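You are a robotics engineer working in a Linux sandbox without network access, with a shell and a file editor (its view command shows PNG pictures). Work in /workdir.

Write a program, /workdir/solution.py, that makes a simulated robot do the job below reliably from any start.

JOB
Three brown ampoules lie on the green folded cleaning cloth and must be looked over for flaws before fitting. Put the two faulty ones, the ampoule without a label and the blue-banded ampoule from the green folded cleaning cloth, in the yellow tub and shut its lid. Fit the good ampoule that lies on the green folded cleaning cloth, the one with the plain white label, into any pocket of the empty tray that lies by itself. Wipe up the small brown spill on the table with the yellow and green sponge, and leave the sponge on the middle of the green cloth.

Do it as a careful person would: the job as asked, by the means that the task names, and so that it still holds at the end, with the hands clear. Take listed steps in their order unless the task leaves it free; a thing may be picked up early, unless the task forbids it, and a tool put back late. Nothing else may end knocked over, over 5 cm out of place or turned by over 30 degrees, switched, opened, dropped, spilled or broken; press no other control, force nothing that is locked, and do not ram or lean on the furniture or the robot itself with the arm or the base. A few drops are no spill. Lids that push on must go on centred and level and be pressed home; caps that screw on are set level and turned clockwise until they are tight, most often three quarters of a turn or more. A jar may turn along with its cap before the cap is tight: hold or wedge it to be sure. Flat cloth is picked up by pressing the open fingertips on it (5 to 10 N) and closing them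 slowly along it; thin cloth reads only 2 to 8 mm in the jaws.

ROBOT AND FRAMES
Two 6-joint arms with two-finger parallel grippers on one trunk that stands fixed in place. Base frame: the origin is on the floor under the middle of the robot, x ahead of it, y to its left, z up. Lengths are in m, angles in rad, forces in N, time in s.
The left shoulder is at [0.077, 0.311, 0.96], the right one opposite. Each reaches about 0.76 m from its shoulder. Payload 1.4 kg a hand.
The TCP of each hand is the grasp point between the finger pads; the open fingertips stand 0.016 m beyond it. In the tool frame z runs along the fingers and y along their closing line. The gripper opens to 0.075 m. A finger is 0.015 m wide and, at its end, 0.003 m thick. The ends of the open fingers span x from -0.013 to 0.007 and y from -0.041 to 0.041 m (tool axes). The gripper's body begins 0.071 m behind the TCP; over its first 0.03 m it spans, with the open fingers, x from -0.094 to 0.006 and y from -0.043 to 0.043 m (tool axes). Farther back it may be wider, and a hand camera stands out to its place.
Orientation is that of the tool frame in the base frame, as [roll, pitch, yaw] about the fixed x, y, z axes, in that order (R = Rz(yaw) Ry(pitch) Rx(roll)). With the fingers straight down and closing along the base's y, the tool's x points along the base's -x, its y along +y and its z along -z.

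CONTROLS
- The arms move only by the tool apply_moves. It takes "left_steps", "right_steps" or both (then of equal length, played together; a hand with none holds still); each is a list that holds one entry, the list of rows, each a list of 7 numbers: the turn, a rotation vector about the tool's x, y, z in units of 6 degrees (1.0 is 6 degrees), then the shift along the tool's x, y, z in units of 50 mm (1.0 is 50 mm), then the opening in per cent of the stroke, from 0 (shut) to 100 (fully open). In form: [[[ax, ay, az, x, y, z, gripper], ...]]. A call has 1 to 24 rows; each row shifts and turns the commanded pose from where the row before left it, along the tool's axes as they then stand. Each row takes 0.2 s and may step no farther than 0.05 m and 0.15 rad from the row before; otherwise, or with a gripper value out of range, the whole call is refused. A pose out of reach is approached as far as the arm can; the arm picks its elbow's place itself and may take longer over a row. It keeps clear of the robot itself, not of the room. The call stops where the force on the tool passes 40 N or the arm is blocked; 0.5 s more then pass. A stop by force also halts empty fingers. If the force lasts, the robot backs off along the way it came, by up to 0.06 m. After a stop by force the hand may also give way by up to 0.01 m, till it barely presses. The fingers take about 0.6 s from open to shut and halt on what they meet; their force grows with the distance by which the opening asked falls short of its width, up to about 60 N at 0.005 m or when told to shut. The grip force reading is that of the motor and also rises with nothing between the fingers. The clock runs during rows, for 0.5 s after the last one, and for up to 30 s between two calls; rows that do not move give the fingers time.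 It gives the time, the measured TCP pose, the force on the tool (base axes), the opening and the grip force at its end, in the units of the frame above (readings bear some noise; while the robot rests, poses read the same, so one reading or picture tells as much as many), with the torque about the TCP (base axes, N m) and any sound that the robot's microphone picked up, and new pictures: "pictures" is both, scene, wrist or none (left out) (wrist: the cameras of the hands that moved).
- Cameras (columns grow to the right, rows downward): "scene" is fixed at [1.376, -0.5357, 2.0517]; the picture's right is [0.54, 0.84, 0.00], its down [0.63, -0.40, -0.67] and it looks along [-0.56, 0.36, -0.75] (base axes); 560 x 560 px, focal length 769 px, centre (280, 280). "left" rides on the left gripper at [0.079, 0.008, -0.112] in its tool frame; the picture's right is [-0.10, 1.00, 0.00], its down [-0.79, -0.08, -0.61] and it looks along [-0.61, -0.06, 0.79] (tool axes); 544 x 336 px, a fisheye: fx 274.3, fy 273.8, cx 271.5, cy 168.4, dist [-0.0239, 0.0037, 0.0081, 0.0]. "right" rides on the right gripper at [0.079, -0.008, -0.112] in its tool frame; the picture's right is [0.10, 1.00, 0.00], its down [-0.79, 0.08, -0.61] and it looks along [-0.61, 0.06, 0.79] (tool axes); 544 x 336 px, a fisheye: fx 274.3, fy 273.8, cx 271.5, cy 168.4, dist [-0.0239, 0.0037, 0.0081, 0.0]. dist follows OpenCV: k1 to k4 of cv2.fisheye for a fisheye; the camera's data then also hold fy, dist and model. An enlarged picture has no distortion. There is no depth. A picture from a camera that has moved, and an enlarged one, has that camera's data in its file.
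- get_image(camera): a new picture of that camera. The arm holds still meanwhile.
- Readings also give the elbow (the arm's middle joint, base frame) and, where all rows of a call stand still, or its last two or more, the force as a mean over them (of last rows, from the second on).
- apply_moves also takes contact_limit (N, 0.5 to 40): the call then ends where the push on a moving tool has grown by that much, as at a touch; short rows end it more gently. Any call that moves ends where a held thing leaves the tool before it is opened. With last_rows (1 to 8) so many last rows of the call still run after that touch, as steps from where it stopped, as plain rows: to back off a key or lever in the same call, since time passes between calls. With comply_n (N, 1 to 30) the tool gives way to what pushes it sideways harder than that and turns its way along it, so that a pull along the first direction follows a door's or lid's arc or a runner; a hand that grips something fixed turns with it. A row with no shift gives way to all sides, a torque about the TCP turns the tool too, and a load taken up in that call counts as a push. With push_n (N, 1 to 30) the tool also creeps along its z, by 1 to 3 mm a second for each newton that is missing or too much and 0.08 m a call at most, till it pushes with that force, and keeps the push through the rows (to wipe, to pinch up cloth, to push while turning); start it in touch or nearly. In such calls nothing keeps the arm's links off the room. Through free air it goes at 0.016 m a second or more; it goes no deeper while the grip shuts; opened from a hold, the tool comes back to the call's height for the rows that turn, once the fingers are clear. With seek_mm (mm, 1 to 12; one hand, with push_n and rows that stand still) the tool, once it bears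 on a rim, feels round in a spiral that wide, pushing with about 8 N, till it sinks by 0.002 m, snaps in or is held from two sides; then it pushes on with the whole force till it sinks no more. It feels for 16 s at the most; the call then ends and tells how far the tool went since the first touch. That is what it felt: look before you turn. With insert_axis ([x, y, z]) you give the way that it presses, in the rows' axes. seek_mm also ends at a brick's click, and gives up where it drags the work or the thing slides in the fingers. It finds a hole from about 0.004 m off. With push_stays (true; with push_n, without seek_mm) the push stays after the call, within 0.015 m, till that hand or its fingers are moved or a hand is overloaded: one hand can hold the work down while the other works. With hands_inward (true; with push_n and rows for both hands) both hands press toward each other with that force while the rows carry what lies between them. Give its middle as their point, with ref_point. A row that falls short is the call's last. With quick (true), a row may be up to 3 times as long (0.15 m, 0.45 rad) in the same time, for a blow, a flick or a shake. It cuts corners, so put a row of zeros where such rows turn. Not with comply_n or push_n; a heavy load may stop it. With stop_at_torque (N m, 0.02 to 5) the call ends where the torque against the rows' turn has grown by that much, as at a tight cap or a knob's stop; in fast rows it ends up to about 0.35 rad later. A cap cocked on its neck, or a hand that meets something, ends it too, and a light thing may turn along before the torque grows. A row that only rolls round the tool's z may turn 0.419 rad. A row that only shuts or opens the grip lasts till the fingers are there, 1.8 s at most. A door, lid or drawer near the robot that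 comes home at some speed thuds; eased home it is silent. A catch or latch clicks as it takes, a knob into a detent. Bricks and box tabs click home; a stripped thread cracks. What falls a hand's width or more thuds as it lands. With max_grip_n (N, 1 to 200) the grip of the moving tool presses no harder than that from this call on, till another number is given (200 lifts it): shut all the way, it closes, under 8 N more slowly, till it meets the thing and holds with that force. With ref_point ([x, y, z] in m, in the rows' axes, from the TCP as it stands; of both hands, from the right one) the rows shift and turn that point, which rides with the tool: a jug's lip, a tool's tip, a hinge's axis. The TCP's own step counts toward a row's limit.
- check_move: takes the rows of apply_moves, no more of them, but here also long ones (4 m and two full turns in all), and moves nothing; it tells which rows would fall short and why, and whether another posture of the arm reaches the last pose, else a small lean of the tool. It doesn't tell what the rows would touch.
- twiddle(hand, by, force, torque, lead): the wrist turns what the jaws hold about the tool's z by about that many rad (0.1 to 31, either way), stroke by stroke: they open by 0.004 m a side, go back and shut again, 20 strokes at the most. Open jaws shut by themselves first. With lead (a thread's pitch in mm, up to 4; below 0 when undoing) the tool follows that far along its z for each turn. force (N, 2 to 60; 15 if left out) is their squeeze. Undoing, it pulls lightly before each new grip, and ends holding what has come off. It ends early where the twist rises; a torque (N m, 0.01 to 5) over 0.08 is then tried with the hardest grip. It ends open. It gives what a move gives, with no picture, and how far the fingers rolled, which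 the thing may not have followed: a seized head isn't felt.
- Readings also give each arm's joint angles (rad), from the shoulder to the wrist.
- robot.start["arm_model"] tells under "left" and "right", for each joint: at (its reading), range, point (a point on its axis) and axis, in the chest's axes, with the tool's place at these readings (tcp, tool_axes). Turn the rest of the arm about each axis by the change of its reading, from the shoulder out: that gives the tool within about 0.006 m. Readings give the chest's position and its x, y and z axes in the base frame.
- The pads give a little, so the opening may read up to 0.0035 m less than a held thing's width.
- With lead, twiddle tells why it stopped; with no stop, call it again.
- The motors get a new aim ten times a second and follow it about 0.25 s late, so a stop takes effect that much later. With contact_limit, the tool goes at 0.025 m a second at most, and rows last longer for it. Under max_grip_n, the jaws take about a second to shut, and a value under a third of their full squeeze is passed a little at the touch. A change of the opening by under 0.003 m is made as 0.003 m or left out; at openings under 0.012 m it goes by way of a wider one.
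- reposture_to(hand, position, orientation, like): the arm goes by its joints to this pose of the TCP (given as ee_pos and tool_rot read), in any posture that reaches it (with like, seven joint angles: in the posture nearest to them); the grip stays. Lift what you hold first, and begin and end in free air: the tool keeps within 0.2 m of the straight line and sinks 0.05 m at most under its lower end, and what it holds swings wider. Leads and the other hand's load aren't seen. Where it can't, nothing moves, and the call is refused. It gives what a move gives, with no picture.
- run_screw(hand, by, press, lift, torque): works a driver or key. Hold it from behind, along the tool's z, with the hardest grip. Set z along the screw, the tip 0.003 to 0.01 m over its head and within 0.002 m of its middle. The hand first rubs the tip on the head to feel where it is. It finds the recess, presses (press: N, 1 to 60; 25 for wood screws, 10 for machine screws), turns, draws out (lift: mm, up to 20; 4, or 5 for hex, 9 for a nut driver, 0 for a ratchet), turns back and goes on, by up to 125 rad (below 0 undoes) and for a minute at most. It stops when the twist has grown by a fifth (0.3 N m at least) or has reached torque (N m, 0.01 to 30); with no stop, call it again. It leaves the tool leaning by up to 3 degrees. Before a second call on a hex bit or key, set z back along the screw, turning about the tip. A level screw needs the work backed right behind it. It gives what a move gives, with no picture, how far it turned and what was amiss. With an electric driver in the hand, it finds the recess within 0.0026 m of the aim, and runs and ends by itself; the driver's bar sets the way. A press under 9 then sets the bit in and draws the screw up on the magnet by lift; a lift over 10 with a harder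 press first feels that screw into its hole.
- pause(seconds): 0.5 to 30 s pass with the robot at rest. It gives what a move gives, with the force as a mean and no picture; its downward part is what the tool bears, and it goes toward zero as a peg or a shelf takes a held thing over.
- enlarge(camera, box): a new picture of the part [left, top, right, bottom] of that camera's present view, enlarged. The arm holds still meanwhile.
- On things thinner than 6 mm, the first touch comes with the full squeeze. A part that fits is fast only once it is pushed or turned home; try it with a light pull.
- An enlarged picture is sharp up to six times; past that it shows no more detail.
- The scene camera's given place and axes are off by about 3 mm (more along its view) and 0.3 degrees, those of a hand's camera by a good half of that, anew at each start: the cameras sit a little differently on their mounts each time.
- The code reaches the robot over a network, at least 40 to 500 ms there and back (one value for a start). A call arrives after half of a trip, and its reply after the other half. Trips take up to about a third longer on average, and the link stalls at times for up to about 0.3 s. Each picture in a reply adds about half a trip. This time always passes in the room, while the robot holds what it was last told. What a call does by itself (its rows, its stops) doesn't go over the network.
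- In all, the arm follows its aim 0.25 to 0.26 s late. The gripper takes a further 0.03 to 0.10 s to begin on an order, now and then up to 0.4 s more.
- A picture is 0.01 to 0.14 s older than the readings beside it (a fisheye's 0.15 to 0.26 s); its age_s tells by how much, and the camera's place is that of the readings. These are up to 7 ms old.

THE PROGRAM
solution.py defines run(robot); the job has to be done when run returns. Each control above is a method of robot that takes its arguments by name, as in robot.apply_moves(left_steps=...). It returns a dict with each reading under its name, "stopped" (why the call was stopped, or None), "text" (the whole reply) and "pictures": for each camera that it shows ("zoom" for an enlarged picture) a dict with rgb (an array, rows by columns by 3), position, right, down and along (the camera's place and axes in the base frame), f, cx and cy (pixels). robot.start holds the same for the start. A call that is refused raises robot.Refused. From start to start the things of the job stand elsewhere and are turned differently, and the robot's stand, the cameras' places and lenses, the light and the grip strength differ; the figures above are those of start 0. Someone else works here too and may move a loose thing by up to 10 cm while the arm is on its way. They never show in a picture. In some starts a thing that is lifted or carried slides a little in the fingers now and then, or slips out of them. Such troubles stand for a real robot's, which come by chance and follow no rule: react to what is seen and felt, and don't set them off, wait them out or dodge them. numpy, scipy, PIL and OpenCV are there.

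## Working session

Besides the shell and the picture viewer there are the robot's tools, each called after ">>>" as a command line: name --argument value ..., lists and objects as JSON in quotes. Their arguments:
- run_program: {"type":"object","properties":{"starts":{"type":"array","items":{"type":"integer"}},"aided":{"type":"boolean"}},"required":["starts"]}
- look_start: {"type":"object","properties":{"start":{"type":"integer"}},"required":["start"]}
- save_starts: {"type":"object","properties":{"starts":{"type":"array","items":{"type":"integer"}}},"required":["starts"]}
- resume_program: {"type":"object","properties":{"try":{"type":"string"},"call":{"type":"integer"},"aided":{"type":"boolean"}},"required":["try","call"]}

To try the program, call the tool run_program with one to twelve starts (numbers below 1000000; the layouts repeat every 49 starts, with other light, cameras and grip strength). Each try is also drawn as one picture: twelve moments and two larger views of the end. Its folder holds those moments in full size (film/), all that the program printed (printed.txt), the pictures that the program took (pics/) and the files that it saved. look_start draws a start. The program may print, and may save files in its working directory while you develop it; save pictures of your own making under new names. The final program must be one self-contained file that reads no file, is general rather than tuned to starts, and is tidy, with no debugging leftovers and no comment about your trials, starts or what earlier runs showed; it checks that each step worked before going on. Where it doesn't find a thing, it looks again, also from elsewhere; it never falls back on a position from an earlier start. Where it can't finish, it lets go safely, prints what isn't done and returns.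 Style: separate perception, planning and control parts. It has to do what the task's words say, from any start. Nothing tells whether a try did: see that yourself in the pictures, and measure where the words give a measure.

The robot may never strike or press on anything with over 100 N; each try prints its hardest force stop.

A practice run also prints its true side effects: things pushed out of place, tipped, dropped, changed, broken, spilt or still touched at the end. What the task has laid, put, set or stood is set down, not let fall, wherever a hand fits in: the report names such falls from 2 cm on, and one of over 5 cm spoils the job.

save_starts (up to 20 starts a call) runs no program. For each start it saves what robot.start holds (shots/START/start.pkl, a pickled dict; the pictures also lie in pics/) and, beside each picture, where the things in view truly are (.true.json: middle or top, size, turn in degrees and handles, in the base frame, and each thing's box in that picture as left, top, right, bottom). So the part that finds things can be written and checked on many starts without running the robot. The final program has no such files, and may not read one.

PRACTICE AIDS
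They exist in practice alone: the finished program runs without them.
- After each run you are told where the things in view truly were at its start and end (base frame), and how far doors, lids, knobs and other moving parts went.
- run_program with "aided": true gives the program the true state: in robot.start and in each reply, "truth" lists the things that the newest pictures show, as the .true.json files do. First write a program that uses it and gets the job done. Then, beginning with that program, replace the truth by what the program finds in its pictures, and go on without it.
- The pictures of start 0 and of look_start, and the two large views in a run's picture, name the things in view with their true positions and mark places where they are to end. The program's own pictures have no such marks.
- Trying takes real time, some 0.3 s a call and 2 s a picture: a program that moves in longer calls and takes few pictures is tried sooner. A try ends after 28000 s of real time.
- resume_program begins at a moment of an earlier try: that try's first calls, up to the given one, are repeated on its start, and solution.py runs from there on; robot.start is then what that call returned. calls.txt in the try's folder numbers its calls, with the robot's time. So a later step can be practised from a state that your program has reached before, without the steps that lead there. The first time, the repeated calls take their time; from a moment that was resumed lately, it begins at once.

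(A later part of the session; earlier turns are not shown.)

```bash
cd /workdir; wc -l src/*.py; cat src/g_job.py
```

```text
     9 src/a_head.py
   161 src/b1_geometry.py
    96 src/b2_shapes.py
   128 src/c_camera.py
   286 src/d_finding.py
   157 src/d_world.py
   376 src/e_planning.py
   158 src/f_control.py
   564 src/g_job.py
  1935 total


# =============================================================================
# The job: getting about, finding, picking and laying
# =============================================================================

GRIP_FORCE = {"ampoule": 15, "sponge": 9, "nothing": 15}
PARKING = {"left": [0.26, 0.47, 0.99], "right": [0.26, -0.47, 0.99]}
SURVEY_POINTS = [("right", [0.47, -0.24]), ("left", [0.45, 0.1]), ("right", [0.45, -0.05]), ("right", [0.58, -0.36]),
                 ("left", [0.58, 0.0]), ("left", [0.45, 0.28])]


class Worker:
    """The skills that the steps of the job share."""

    def __init__(self, robot):
        self.link, self.world = Link(robot), World()
        self.arms = {hand: Arm(self.link, hand) for hand in HANDS}
        self.things = self.world.things

    def other(self, arm):
        return next(other for other in self.arms.values() if other is not arm)

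    def planner(self, arm):
        return Planner(arm.skew, self.things)

    def best_arm(self, plan_with):
        """The arm with the cheapest plan, and that plan."""
        return min(((arm, plan_with(self.planner(arm))) for arm in self.arms.values()), key=lambda pair: pair[1].cost)

    def nearest_arm(self, point):
        return min(self.arms.values(), key=lambda arm: np.linalg.norm(point - SHOULDER_AXIS[arm.hand]))

    def go(self, arm, goal):
        distance, angle = gap_between(arm.pose, goal)
        if distance > 0.003 or angle > 0.03:
            path = self.planner(arm).route(arm.pose, goal, arm.hull, 0.02 if arm.load else 0.03)
            if path is None or not arm.follow(path) and gap_between(arm.pose, goal)[0] > 0.015:
                raise Trouble(f"the {arm.hand} arm found no clear way")

    def park(self, arm):
        place = PARKING[arm.hand]
        goal = arm.skew.true_pose(tool_pose(place, tool_rotation(bearing(arm.hand, place), 0.1)))
        if gap_between(arm.pose, goal)[0] > 0.05:
            self.go(arm, goal)

    def travel(self, arm, goal):
        """Go to a pose by a clear way, with the other arm out of the work area."""
        self.park(self.other(arm))
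        self.go(arm, goal)

    def view(self, arm, point, distance, target=None, yaw=None):
        """Bring a hand's camera to bear on a point. Returns whether it could."""
        bulky = bool(arm.load) and arm.load[1] == "sponge"
        plan = plan_view(self.planner(arm), point, distance, arm.hull, target, yaw, bulky)
        if plan:
            self.travel(arm, plan.poses[0])
        return bool(plan)

    def glance(self, arm, target=None, lid_moved=False):
        """Look from where the hand is. Returns whether the target was seen."""
        shot = arm.look()
        seen = self.world.observe(shot, target, lid_moved)
        arm.skew.slant = shot.slant
        return target in seen

    def survey(self, names):
        """Search the whole work area, with the fixed camera and then with the hands. Returns what is missing."""
        missing = self.world.survey(self.link.scene(), names)
        for hand, place in SURVEY_POINTS:
            arm = self.arms[hand]
            if missing and self.view(arm, np.append(place, TABLE_Z), 0.4):
                missing = self.world.survey(arm.look(), missing)
        return missing

    def inspect(self, arm, name, lid_moved=False):
        """Look at a thing from close by; if it is not there, from other sides and then everywhere."""
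        height, distance = {"tub": (0.09, 0.3), "cloth": (0.02, 0.3), "sponge": (0.04, 0.27)}.get(name, (0.0, 0.25))
        for attempt, (scale, swing) in enumerate(((1, 0), (1.25, 0.7), (1.25, -0.7), (1, 0), (1.25, 0.7))):
            if name not in self.things or attempt == 3:
                if self.survey([name]):
                    break
            elif attempt:
                self.world.notice_moves(self.link.scene())
            point = self.things[name].position + height * UP
            if self.view(arm, point, scale * distance, name, bearing(arm.hand, point) + swing):
                if self.glance(arm, name, lid_moved):
                    return
        raise Trouble(f"the {name} was not found")

    def spot(self, arm, label, near, reach):
        """Look from where the hand is for the ampoules around a place. Returns whether this one was seen."""
        shot = arm.look(near, reach + 0.03)
        seen = self.world.observe_ampoules(shot, near, reach, label)
        arm.skew.slant = shot.slant
        return seen

    def find_ampoule(self, label):
        """Look an ampoule over where it should be, then from other sides and farther round."""
        last = self.things.pop(label, self.things["cloth"]).position
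        around = [last + [0.1 * x, 0.1 * y, 0] for x, y in ((0, -1), (0, 1), (-0.8, 0), (1, 0))]
        farther = sorted(lattice(span(0.3, 0.62, 0.16), span(-0.4, 0.35, 0.15), [0]),
                         key=lambda place: np.linalg.norm((place - last)[:2]))
        looks = [(last, 0.23, 0), (last, 0.32, 0.7), (None, 0.26, 0), (last, 0.32, -0.7),
                 *((place, 0.3, 0) for place in around + farther)]
        for point, distance, swing in looks:
            if point is None:
                self.inspect(self.nearest_arm(self.things["cloth"].position), "cloth")
                point = self.things["cloth"].position
            arm, point = self.nearest_arm(point), np.append(point[:2], TABLE_Z + CLOTH_HEIGHT)
            if self.view(arm, point, distance, yaw=bearing(arm.hand, point) + swing):
                self.glance(arm)
                if self.spot(arm, label, point, 0.42 * distance):
                    return True
        return False

    def locate(self, name):
        if name in NAMES:
            self.inspect(self.nearest_arm(self.things.get(name, self.things["tub"]).position), name)
        elif not self.find_ampoule(name):
            raise Trouble("the ampoule was not found")

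    def sight_tray(self, arm):
        """Look closely at the tray below the hand."""
        shot = arm.look(self.things["tray"].position, 0.12)
        found = self.world.sight(shot, {"tray": self.things["tray"]}, 0.03)
        if not found:
            raise Trouble("the tray is no longer where it was")
        self.things["tray"], arm.skew.slant = found["tray"], shot.slant

    def sight_from_here(self, arm, name, reach):
        """Look for a thing from where the open hand is. Returns whether it is there."""
        thing = self.things[name]
        if thing.kind == "sponge":
            return self.glance(arm, name)
        if thing.ground != "cloth":
            self.glance(arm)
        if thing.ground == "plastic" and self.world.covers("tray", thing.position, 0.01):
            self.sight_tray(arm)
        return self.spot(arm, name, thing.position, reach)

    def hover(self, arm, name, purpose):
        """Bring the open hand over a thing until its own camera confirms the place. Returns the grasp's plan."""
        confirmed = False
        for _ in range(5):
            plan = plan_grasp(self.planner(arm), name, purpose)
            if not plan:
                raise Trouble(f"no grasp on the {self.things[name].kind} is within reach")
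            distance, angle = gap_between(arm.pose, plan.poses[0])
            if confirmed and distance < 0.02 and angle < 0.25:
                return plan
            self.travel(arm, plan.poses[0])
            place, confirmed = self.things[name].position, self.sight_from_here(arm, name, 0.04)
            if not confirmed:                           # the fingers may hide it
                if not self.view(arm, place, 0.25) or not self.sight_from_here(arm, name, 0.1):
                    break
                confirmed = np.linalg.norm(self.things[name].position - place) < 0.008
                if confirmed:
                    self.travel(arm, plan.poses[0])
        raise Trouble(f"the {self.things[name].kind} is no longer where it was")

    def pick(self, arm, name, purpose):
        """Hover over a thing, feel for the ground beside it, grip it and lift it."""
        kind, ground = self.things[name].kind, self.things[name].ground
        jaws = jaws_for(self.things, name)
        self.park(self.other(arm))
        arm.grip(jaws)
        plan = self.hover(arm, name, purpose)
        grasp = plan.poses[-1]
        if kind == "ampoule":
            arm.move(shifted(grasp, 0.02 * UP))
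            arm.settle(shifted(grasp, 0.012 * UP), 0.002)
            arm.lower(shifted(grasp, 0.012 * UP), 0.033)
            if ground != "cloth":
                arm.ease(TABLE_Z + TRAY_HEIGHT if ground == "plastic" else 0.0)
        else:
            arm.settle(shifted(grasp, 0.036 * UP), 0.002)
            arm.move(shifted(grasp, 0.004 * UP), 0.008)
            arm.lower(shifted(grasp, 0.004 * UP), 0.03)
            arm.move(shifted(arm.pose, (0.006 - 0.02 * abs(grasp[2, 1])) * UP), 0.003)
        arm.grip(0.0, GRIP_FORCE[kind])
        for _ in range(4 * (ground == "plastic")):
            if arm.opening > GRIP_WIDTHS[kind][1]:      # the fingertips have caught the tray's ridges
                arm.grip(jaws)
                arm.move(shifted(arm.pose, 0.0015 * UP))
                arm.grip(0.0)
        if not arm.holds_well(kind):
            arm.grip(jaws)
            arm.move(shifted(arm.pose, 0.015 * UP), 0.008)
            arm.move(plan.poses[0])
            raise Trouble(f"the grip missed the {kind}")
        arm.load = (name, kind, plan.held)
        del self.things[name]
        arm.move(shifted(grasp, 0.025 * UP), 0.008)

    def lay(self, arm, plan):
        """Set the load down until it bears, let go and draw back."""
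        name, kind, held = arm.load
        self.travel(arm, plan.poses[0])
        arm.settle(shifted(plan.poses[-1], 0.01 * UP), 0.003)
        arm.lower(shifted(plan.poses[-1], 0.01 * UP), 0.033)
        arm.ease()
        self.leave(arm, arm.pose @ held)
        arm.release(JAWS[kind])
        arm.move(shifted(arm.pose, HOVER * UP), 0.01)

    def leave(self, arm, pose):
        """Note where the load has been left or has fallen."""
        name, kind, _ = arm.load
        on_cloth = self.world.covers("cloth", pose[:3, 3])
        height = TABLE_Z + CLOTH_HEIGHT * on_cloth + AMPOULE_RADIUS * (kind == "ampoule")
        self.things[name] = Thing(kind, np.append(pose[:2, 3], height), np.arctan2(pose[1, 0], pose[0, 0]),
                                  ground="cloth" if on_cloth else "table")

    def lay_aside(self, arm):
        """Lay the load on a bare place that suits both arms, pointing away from the other one."""
        _, kind, held = arm.load
        shots = [self.link.scene()]
        if self.view(arm, self.things["tray"].position, 0.33):
            shots.append(arm.look())
        places = self.world.free_places(shots, 0.062 if kind == "sponge" else 0.036)
        if not len(places):
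            raise Trouble(f"there is no free place for the {kind}")
        reaches = [np.linalg.norm((places - SHOULDER_AXIS[each.hand])[:, :2], axis=1) for each in (arm, self.other(arm))]
        from_tub = np.linalg.norm(places - self.things["tub"].position, axis=1)
        costs = 30 * np.maximum(np.maximum(reaches[0] - 0.03, reaches[1]), 0.46) + 30 * np.maximum(0.16 - from_tub, 0)
        handiest = np.column_stack([places, costs])[np.argsort(costs)[:100]]
        plan = plan_laying(self.planner(arm), kind, held, handiest, bearing(self.other(arm).hand, handiest[0, :3]))
        if not plan:
            raise Trouble(f"no free place for the {kind} is within reach")
        self.lay(arm, plan)

    def drag_sponge(self):
        """Press the fingertips on a sponge that lies too far out for a grasp, and draw it closer."""
        arm, plan = self.best_arm(plan_drag)
        if not plan:
            raise Trouble("the sponge is out of reach")
        above, on, _, end = plan.poses
        arm.grip(DRAG_JAWS)
        self.travel(arm, above)
        arm.settle(shifted(on, 0.012 * UP), 0.003)
        arm.lower(shifted(on, 0.012 * UP), 0.03)
        end = shifted(end, ((tip_of(arm.pose) - tip_of(on))[2] - 0.004) * UP)
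        arm.move(end, 0.008)
        arm.move(shifted(end, HOVER * UP), 0.01)
        self.things["sponge"] = replace(self.things["sponge"], position=np.append(tip_of(end)[:2], TABLE_Z))

    def fetch(self, name, purpose, prepare=lambda arm: None):
        """Take a thing in the hand that suits `purpose`, by way of a handier place if no easy grasp does.

        `prepare(arm)` is called while that hand is still empty.
        """
        holder = next((arm for arm in self.arms.values() if arm.load), None)
        if holder:
            held_name, kind, held = holder.load
            if held_name == name and holder.holds_well(kind) and np.isfinite(purpose(self.planner(holder), held)):
                return holder
            self.lay_aside(holder)
        for tilt in (EASY_TILT, MOST_TILT, MOST_TILT):
            self.locate(name)
            arm, plan = self.best_arm(lambda planner: plan_grasp(planner, name, purpose, tilt))
            if plan:
                prepare(arm)
                self.pick(arm, name, purpose)
                return arm
            arm, plan = self.best_arm(lambda planner: plan_grasp(planner, name, any_purpose, tilt))
            if plan:
                self.pick(arm, name, any_purpose)
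                self.lay_aside(arm)
            elif name == "sponge":
                self.drag_sponge()
        raise Trouble("no arm can take it there")

    def recover(self):
        """After trouble: note what has fallen and draw the hands back from whatever they are near."""
        self.link.call("pause", seconds=1.5)
        for arm in self.arms.values():
            if arm.load and not arm.holds_anything():
                self.leave(arm, arm.pose @ arm.load[2])
                arm.load = None
            if self.planner(arm).clearance(arm.pose, arm.hull) < 0.015:
                ways = np.array([shifted(arm.pose, 0.03 * way) for way in (UP, unit(UP - arm.pose[:3, 2]), -arm.pose[:3, 2])])
                arm.move(ways[np.argmax(self.planner(arm).clearance(ways, arm.hull))], 0.01)


# =============================================================================
# The job: its steps
# =============================================================================

class Job(Worker):
    ATTEMPTS = 5

    def take_stock(self):
        """Find the things, and let the hands learn their skews."""
        missing = self.world.survey(self.link.scene(), NAMES)
        for arm in self.arms.values():
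            self.park(arm)
        missing = missing and self.survey(missing)
        if {"cloth", "tub", "tray"} & set(missing):
            raise Trouble("not found: " + ", ".join(missing))
        self.learn_skews()

    def learn_skews(self):
        """Let both hands and the fixed camera look at the tray; they have to agree on where it lies."""
        def sight_with(arm):
            self.inspect(arm, "tray")
            self.sight_tray(arm)
            return self.things["tray"], arm.reading, arm.pose

        left, right = self.arms.values()
        others, (first, _, _) = dict(self.things), sight_with(right)
        self.park(right)
        scene = self.link.scene()
        fixed = self.world.sight(scene, {"tray": first}, 0.06).get("tray")
        sights = {arm: sight_with(arm) for arm in (left, right)}
        if np.linalg.norm(sights[right][0].position - first.position) > 0.008:
            raise Trouble("the tray has been moved")
        trays = [fixed] if fixed else [tray for tray, _, _ in sights.values()]
        tray = replace(first, position=np.mean([each.position for each in trays], axis=0),
                       yaw=np.mean([each.yaw for each in trays]))
        for arm, (seen, reading, pose) in sights.items():
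            arm.skew.learn(reading, tray.pose @ np.linalg.inv(seen.pose) @ pose)
        self.things.update(others, tray=tray)
        self.world.notice_moves(scene)
        self.inspect(self.nearest_arm(self.things["tub"].position), "tub")

    def tub_is_below(self, arm):
        """From over the tub: whether it stands where it was seen. Its place is trued up to this posture."""
        tub, slant = track_tub(arm.look(), self.things["tub"])
        if tub:
            self.things["tub"], arm.skew.slant = tub, slant
        return bool(tub)

    def discard(self, label):
        """Lower a faulty ampoule into the tub as far as the hand fits, and let it go."""
        if label in self.things and self.world.covers("tub", self.things[label].position, 0.03):
            if not self.find_ampoule(label):            # it slipped over the tub and lies nowhere around it
                self.world.put_away.add(label)
                return
        arm = self.fetch(label, lambda planner, held: plan_tub_release(planner, held).cost)
        for looks in range(4):
            before, plan = self.things["tub"], plan_tub_release(self.planner(arm), arm.load[2])
            if not plan:
                raise Trouble("the tub is out of reach")
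            self.travel(arm, plan.poses[0])
            if self.tub_is_below(arm):
                break
            self.inspect(arm, "tub")
            if looks and np.linalg.norm(self.things["tub"].position - before.position) < 0.01:
                self.travel(arm, plan.poses[0])
                break
        else:
            raise Trouble("the tub keeps moving")
        poses = self.things["tub"].pose @ np.linalg.inv(before.pose) @ plan.poses
        arm.settle(poses[0], 0.003)
        try:
            arm.move(poses[-1], 0.008)
        except Slipped:
            if not self.world.covers("tub", (arm.pose @ arm.load[2])[:3, 3]):
                raise
        arm.release(TUB_JAWS)
        self.world.put_away.add(label)
        self.link.call("pause", seconds=0.5)
        arm.move(poses[0], 0.012)

    def shut_lid(self):
        """Lead the lid over with the shut fingertips, then press it down until its catch takes."""
        def next_goal():
            return np.radians(60) if self.things["tub"].lid > np.radians(80) else 0.0

        clicked, presses = False, 0
        for _ in range(7):
            if not clicked:
                arm, _ = self.best_arm(lambda planner: plan_lid_push(planner, next_goal()))
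            self.inspect(arm, "tub", lid_moved=True)
            tub, goal = self.things["tub"], next_goal()
            if clicked and tub.lid < 0.45 or presses >= 3 and tub.lid < 0.1:
                self.things["tub"] = replace(tub, lid=0.0)
                return
            plan = plan_lid_push(self.planner(arm), goal)
            clicked = bool(plan) and self.push_lid(arm, plan, goal, 0.009 + 0.003 * min(presses, 2))
            presses += bool(plan) and goal == 0
        raise Trouble("the lid did not shut")

    def push_lid(self, arm, plan, goal, lag):
        """Carry out one push; a shut lid is pressed until the tool trails by `lag`. Returns whether it clicked."""
        arm.grip(0.0, GRIP_FORCE["nothing"])
        self.travel(arm, plan.poses[0])
        arm.settle(plan.poses[0], 0.004)
        arm.move(plan.poses[1], 0.012)
        self.things["tub"] = replace(self.things["tub"], lid=goal)
        self.link.sounds = ""
        if goal > 0:
            arm.follow(plan.poses[2:])
            outward = (self.things["tub"].pose @ lid_frame(goal))[:3, 2]
            arm.move(shifted(arm.pose, 0.015 * outward))
            arm.move(shifted(arm.pose, -0.02 * arm.pose[:3, 2]))
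            return False
        above = shifted(plan.poses[-1], 0.012 * UP)
        arm.follow([*(pose for pose in plan.poses[2:] if pose[2, 3] > above[2, 3]), above])
        if "click" not in self.link.sounds:
            arm.lower(above, 0.027 + lag, lag, until=lambda: "click" in self.link.sounds)
        arm.move(shifted(arm.pose, 0.035 * UP))
        return "click" in self.link.sounds

    def sight_heel(self, arm):
        """Look at the tray and the held ampoule. Returns the ampoule's lowest point in the tray's axes."""
        name, kind, held = arm.load
        self.sight_tray(arm)
        fitted, quality = fit_held(arm.look((arm.pose @ held)[:3, 3], 0.032, masked=False), held)
        if quality > 0.5:
            arm.load = (name, kind, fitted)
        return heel_of(np.linalg.inv(self.things["tray"].pose) @ arm.pose @ arm.load[2])

    def lead_into_pocket(self, arm, pocket, slope):
        """Line the ampoule's foot up by eye and dip it into a pocket, close to its end. Returns the pocket."""
        dips, steepest = 0, slope + 0.07

        def goal(height):
            return seat_pose(self.things["tray"], [HEEL_ENTRY, pocket, height], slope) @ np.linalg.inv(arm.load[2])

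        for look in range(20):
            along, across, height = self.sight_heel(arm)
            if height < 0.009:
                pocket = POCKETS[np.argmin(np.abs(POCKETS - across))]
            ahead, aside, slack = along - HEEL_ENTRY, abs(across - pocket), 1 + 0.03 * look
            if height < 0.005 + 0.00007 * look and aside < 0.002 and ahead < 0.0016 * slack:
                return pocket
            square = gap_between(arm.pose, goal(height))[1] < 0.05
            if square and aside < 0.0016 * slack and abs(ahead) < 0.0018 * slack and height < 0.014 and dips < 2:
                arm.move(goal(0.003), 0.003)
                dips += 1
                continue
            if dips == 2:                               # the fingertips bear on the tray before the foot is in
                slope = steepest
            if height < 0.008:
                arm.move(shifted(arm.pose, 0.007 * UP), 0.004)
            arm.settle(goal(0.011 if height < 0.02 else 0.013), 0.001)
            dips = 0
        raise Trouble("the ampoule's foot did not find a pocket")

    def fit_good_ampoule(self):
        """Put the ampoule into a pocket foot first, let the rest of it sink in, and see that it lies flat."""
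        arm = self.fetch("plain", lambda planner, held: choose_pocket(planner, held)[-1],
                         lambda arm: self.inspect(arm, "tray"))
        pocket, slope, _ = choose_pocket(self.planner(arm), arm.load[2])
        self.travel(arm, seat_pose(self.things["tray"], [HEEL_ENTRY, pocket, 0.028], slope) @ np.linalg.inv(arm.load[2]))
        before = self.things["tray"].position
        if not self.glance(arm, "tray") or np.linalg.norm(self.things["tray"].position - before) > 0.03:
            self.inspect(arm, "tray")
            raise Trouble("the tray is no longer where it was")
        pocket, tray = self.lead_into_pocket(arm, pocket, slope), self.things["tray"]
        self.things["plain"] = Thing("ampoule", carry(tray.pose, [0, pocket, SEATED_HEIGHT]), tray.yaw, ground="plastic")
        arm.release(NARROW_JAWS)
        for rise in (0.035, 0.025):
            arm.move(shifted(arm.pose, rise * UP), 0.007)
            self.sight_tray(arm)
            tray = self.things["tray"]
            if lies_seated(arm.look(carry(tray.pose, [0, pocket, SEATED_HEIGHT]), 0.04), tray, pocket):
                return
        raise Trouble("the ampoule does not lie flat in its pocket")

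    def sponge_cost(self, planner, held):
        wipe = plan_wipe(planner, held).cost if "spill" in self.things else 0.0
        return wipe + min(self.plan_sponge_rest(planner, held).cost, 15.0)

    def plan_sponge_rest(self, planner, held):
        return plan_laying(planner, "sponge", held, [[*self.things["cloth"].position + CLOTH_HEIGHT * UP, 0.0]])

    def wipe(self):
        """Rub the sponge to and fro over the spill until none of it is seen."""
        if "spill" not in self.things:
            self.locate("spill")
        if not any(arm.load for arm in self.arms.values()):
            self.locate("cloth")                        # later the sponge is in the camera's way
        arm = self.fetch("sponge", self.sponge_cost, lambda arm: self.inspect(arm, "spill"))
        for _ in range(4):
            plan = plan_wipe(self.planner(arm), arm.load[2])
            if not plan:
                raise Trouble("the spill is out of reach")
            if not arm.holds_well("sponge"):
                raise Trouble("the sponge has turned in the fingers")
            above, on = plan.poses[:2]
            self.travel(arm, above)
            arm.settle(shifted(on, 0.012 * UP), 0.003)
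            if not arm.lower(shifted(on, 0.012 * UP), 0.036):
                raise Trouble("the sponge did not meet the table")
            corners = shifted(plan.poses[1:], ((tip_of(arm.pose) - tip_of(on))[2] - 0.004) * UP)
            arm.follow(np.concatenate([line_between(a, b, 0.01) for a, b in zip(corners, corners[1:])]))
            arm.move(shifted(corners[-1], 0.04 * UP), 0.01)
            if self.spill_is_gone(arm):
                del self.things["spill"]
                return
        raise Trouble("some of the spill is left")

    def spill_is_gone(self, arm):
        spill = self.things["spill"]
        for swing in (0.0, 0.8, -0.8):
            if self.view(arm, spill.position, 0.24, yaw=bearing(arm.hand, spill.position) + swing):
                area, middle, in_view = spill_left(arm.look(spill.position, 0.12), spill)
                if area > 2e-5:
                    self.things["spill"] = replace(spill, position=middle)
                    return False
                if in_view:
                    return True
        return False

    def sponge_is_centred(self):
        self.locate("sponge")
        return np.linalg.norm((self.things["sponge"].position - self.things["cloth"].position)[:2]) < 0.02

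    def rest_sponge(self):
        """Lay the sponge on the middle of the cloth and see that it lies there."""
        if "sponge" in self.things and self.sponge_is_centred():
            return
        arm = self.fetch("sponge", lambda planner, held: self.plan_sponge_rest(planner, held).cost)
        self.world.notice_moves(self.link.scene())
        plan = self.plan_sponge_rest(self.planner(arm), arm.load[2])
        if not plan:
            raise Trouble("the cloth is out of reach")
        self.lay(arm, plan)
        if not self.sponge_is_centred():
            raise Trouble("the sponge lies off the middle of the cloth")

    def attempt(self, step):
        """Carry out a step, starting it again after trouble. Returns the last trouble if it never works."""
        trouble = None
        for _ in range(self.ATTEMPTS):
            try:
                if trouble:
                    self.recover()
                step()
                return None
            except (Trouble, LookupError, ValueError, cv2.error) as error:
                trouble = error
                print("  trouble:", trouble)
        return trouble

    def clear_hands(self):
        for arm in self.arms.values():
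            if arm.load:
                self.lay_aside(arm)
        for arm in self.arms.values():
            self.park(arm)

    def run(self):
        steps = [("find the things", self.take_stock, ()),
                 ("put the ampoule without a label in the tub", lambda: self.discard("bare"), (0,)),
                 ("put the blue-banded ampoule in the tub", lambda: self.discard("blue"), (0,)),
                 ("shut the tub's lid", self.shut_lid, (1, 2)),
                 ("fit the good ampoule into the tray", self.fit_good_ampoule, (0,)),
                 ("wipe up the spill", self.wipe, (0,)),
                 ("leave the sponge on the middle of the cloth", self.rest_sponge, (0,)),
                 ("clear the hands", self.clear_hands, ())]
        done = set()
        for number, (words, step, needs) in enumerate(steps):
            trouble = self.attempt(step) if done.issuperset(needs) else "an earlier step is not done"
            print(f"NOT DONE: {words} ({trouble})" if trouble else f"done: {words}")
            if not trouble:
                done.add(number)


def run(robot):
    Job(robot).run()
```

```bash
cd /workdir; cat src/f_control.py
```

```text
# =============================================================================
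# Control: moving the arms and taking pictures
# =============================================================================

JOINT_FRICTION = np.array([0.003, 0.013, 0.010, 0.006, 0.005, 0.005])      # rad of command lost to friction
GRIP_WIDTHS = {"ampoule": (0.007, 0.0125), "sponge": (0.027, 0.068)}       # what the jaws read on a square grip


class Trouble(Exception):
    """A step did not go as planned."""


class Slipped(Trouble):
    """The load has left the fingers."""


class Link:
    """The connection to the robot, with its newest reading and the sounds that it has heard."""

    def __init__(self, robot):
        self.robot, self.reading, self.sounds, self.at_rest = robot, dict(robot.start), "", True

    def call(self, name, **arguments):
        try:
            reply = getattr(self.robot, name)(**arguments)
        except self.robot.Refused as refusal:
            raise Trouble(f"the robot refused a call ({refusal})") from refusal
        self.at_rest = name != "apply_moves"
        if "left_ee_pos" in reply:
            self.reading = reply
        self.sounds += " ".join(line for line in reply["text"].splitlines() if "heard" in line)
        return reply

    def scene(self):
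        return Shot(self.call("get_image", camera="scene")["pictures"]["scene"])


class Arm:
    """One arm. It takes and gives true poses, which are its readings corrected by its `skew`."""

    def __init__(self, link, hand):
        self.link, self.hand, self.skew = link, hand, Skew(hand)
        self.aim, self.aim_known = self.reading, True       # the robot's commanded pose, tracked row by row
        self.width = self.opening                           # the commanded opening
        self.load = None                                    # (name, kind, pose in the tool's axes)
        self.fisheye = Camera(link.reading["pictures"][hand])
        self.mount = np.linalg.inv(self.reading) @ self.fisheye.pose

    @property
    def reading(self):
        values = self.link.reading
        return frame(values[self.hand + "_ee_pos"], Rotation.from_euler("xyz", values[self.hand + "_tool_rot"]).as_matrix())

    @property
    def pose(self):
        return self.skew.true_pose(self.reading)

    @property
    def opening(self):
        return self.link.reading[self.hand + "_opening"]

    @property
    def hull(self):
        return hull_of(max(self.opening, 0.0), *(self.load[1:] if self.load else ()))

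    def holds_anything(self):
        return self.opening > 0.002

    def holds_well(self, kind):
        """Whether the jaws stand as wide as a square grip on this kind of thing leaves them."""
        low, high = GRIP_WIDTHS[kind]
        return low < self.opening < high

    def _send(self, aims, **options):
        """Play commanded poses as rows. Returns whether all of them were within reach."""
        percent = float(np.clip(100 * self.width / STROKE, 0, 100))
        for first in range(0, len(aims), 24):
            chain = np.array([self.aim, *aims[first:first + 24]])
            steps = np.linalg.inv(chain[:-1]) @ chain[1:]
            rows = np.column_stack([np.degrees(turn_of(steps[:, :3, :3])) / 6, steps[:, :3, 3] / 0.05, [percent] * len(steps)])
            reply = self.link.call("apply_moves", **{self.hand + "_steps": [rows.tolist()]}, **options)
            short = any("out of reach" in key for key in reply)
            self.aim = self.reading if reply["stopped"] or short else chain[-1]
            self.aim_known &= not (reply["stopped"] or short)
            if self.load and ("left the tool" in (reply["stopped"] or "") or not self.holds_anything()):
                raise Slipped(f"the {self.load[1]} slipped from the fingers")
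            if reply["stopped"]:
                raise Trouble(f"the {self.hand} arm was stopped ({reply['stopped']})")
            if short:
                return False
        return True

    def follow(self, poses):
        """Lead the tool through poses, aiming each joint beyond them by what friction will take."""
        start = now = solve_arm(self.hand, self.reading)
        slack = solve_arm(self.hand, self.aim) - now
        limit = np.clip(np.abs(slack), JOINT_FRICTION, 1.8 * JOINT_FRICTION)
        low, high = np.where(slack < 0, -limit, -JOINT_FRICTION), np.where(slack > 0, limit, JOINT_FRICTION)
        aims = [self.aim]
        for joints in self.skew.joints(np.asarray(poses)):
            slack, now = np.clip(slack + 8 * (joints - now), low, high), joints
            aims.extend(line_between(aims[-1], arm_links(self.hand, joints + slack)[3], 0.04, 0.14))
        known = self.aim_known
        reached = self._send(aims[1:])
        if reached and not known and np.abs(now - start).max() > 0.1:
            self.aim, self.aim_known = arm_links(self.hand, solve_arm(self.hand, self.reading) + slack)[3], True
        return reached

    def move(self, goal, step=0.015):
        return self.follow(line_between(self.pose, goal, step))

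    def settle(self, goal, tolerance=0.0015, tries=3):
        """Move straight to a pose and correct until the fingertips read within the tolerance."""
        for _ in range(tries):
            if np.linalg.norm(tip_of(self.pose) - tip_of(goal)) < tolerance and gap_between(self.pose, goal)[1] < 0.03:
                break
            self.move(goal, 0.01)

    def lower(self, start, depth, lag=0.004, step=0.003, until=lambda: False):
        """Feel down from a pose until the tool trails by `lag`. Returns whether it met something."""
        for drop in span(step, depth, step):
            goal = shifted(start, -drop * UP)
            self.follow([goal])
            if until() or (tip_of(self.pose) - tip_of(goal))[2] > lag:
                return True
        return False

    def ease(self, height=0.0):
        """Take the push off what the tool has met, and bring the fingertips up to `height` if they are lower."""
        self.move(shifted(self.pose, (max(height - tip_of(self.pose)[2], 0) + 0.0005) * UP), 0.003)

    def grip(self, width, force=None):
        """Set the jaws, waiting until they are there."""
        self.width = width
        self._send([self.aim], **({} if force is None else {"max_grip_n": force}))

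    def release(self, width):
        self.load = None
        self.grip(width)

    def look(self, point=None, radius=None, masked=True):
        """A picture from the hand's camera: the whole of it, or enlarged to show `radius` around a point."""
        if not self.link.at_rest:
            self.link.call("pause", seconds=0.5)
        if point is None:
            picture = self.link.call("get_image", camera=self.hand)["pictures"][self.hand]
        else:
            lens, size = self.pose @ self.mount, self.fisheye.size
            half = min(self.fisheye.focal[0] * np.arctan(radius / np.linalg.norm(point - lens[:3, 3])), size[1] / 2 - 1)
            centre = np.clip(self.fisheye.project(point, lens), half, size - half - 1)
            box = [int(edge) for edge in (*(centre - half), *(centre + half))]
            picture = self.link.call("enlarge", camera=self.hand, box=box)["pictures"]["zoom"]
        own = [finger_points(side, self.opening, 0.02) for side in (1, -1)] + [palm_points(0.02)]
        if self.load:
            own.append(carry(self.load[2], 1.1 * skin_of(self.load[1])))
        return Shot(picture, self.reading, self.skew, [carry(self.reading, points) for points in own] if masked else ())
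```

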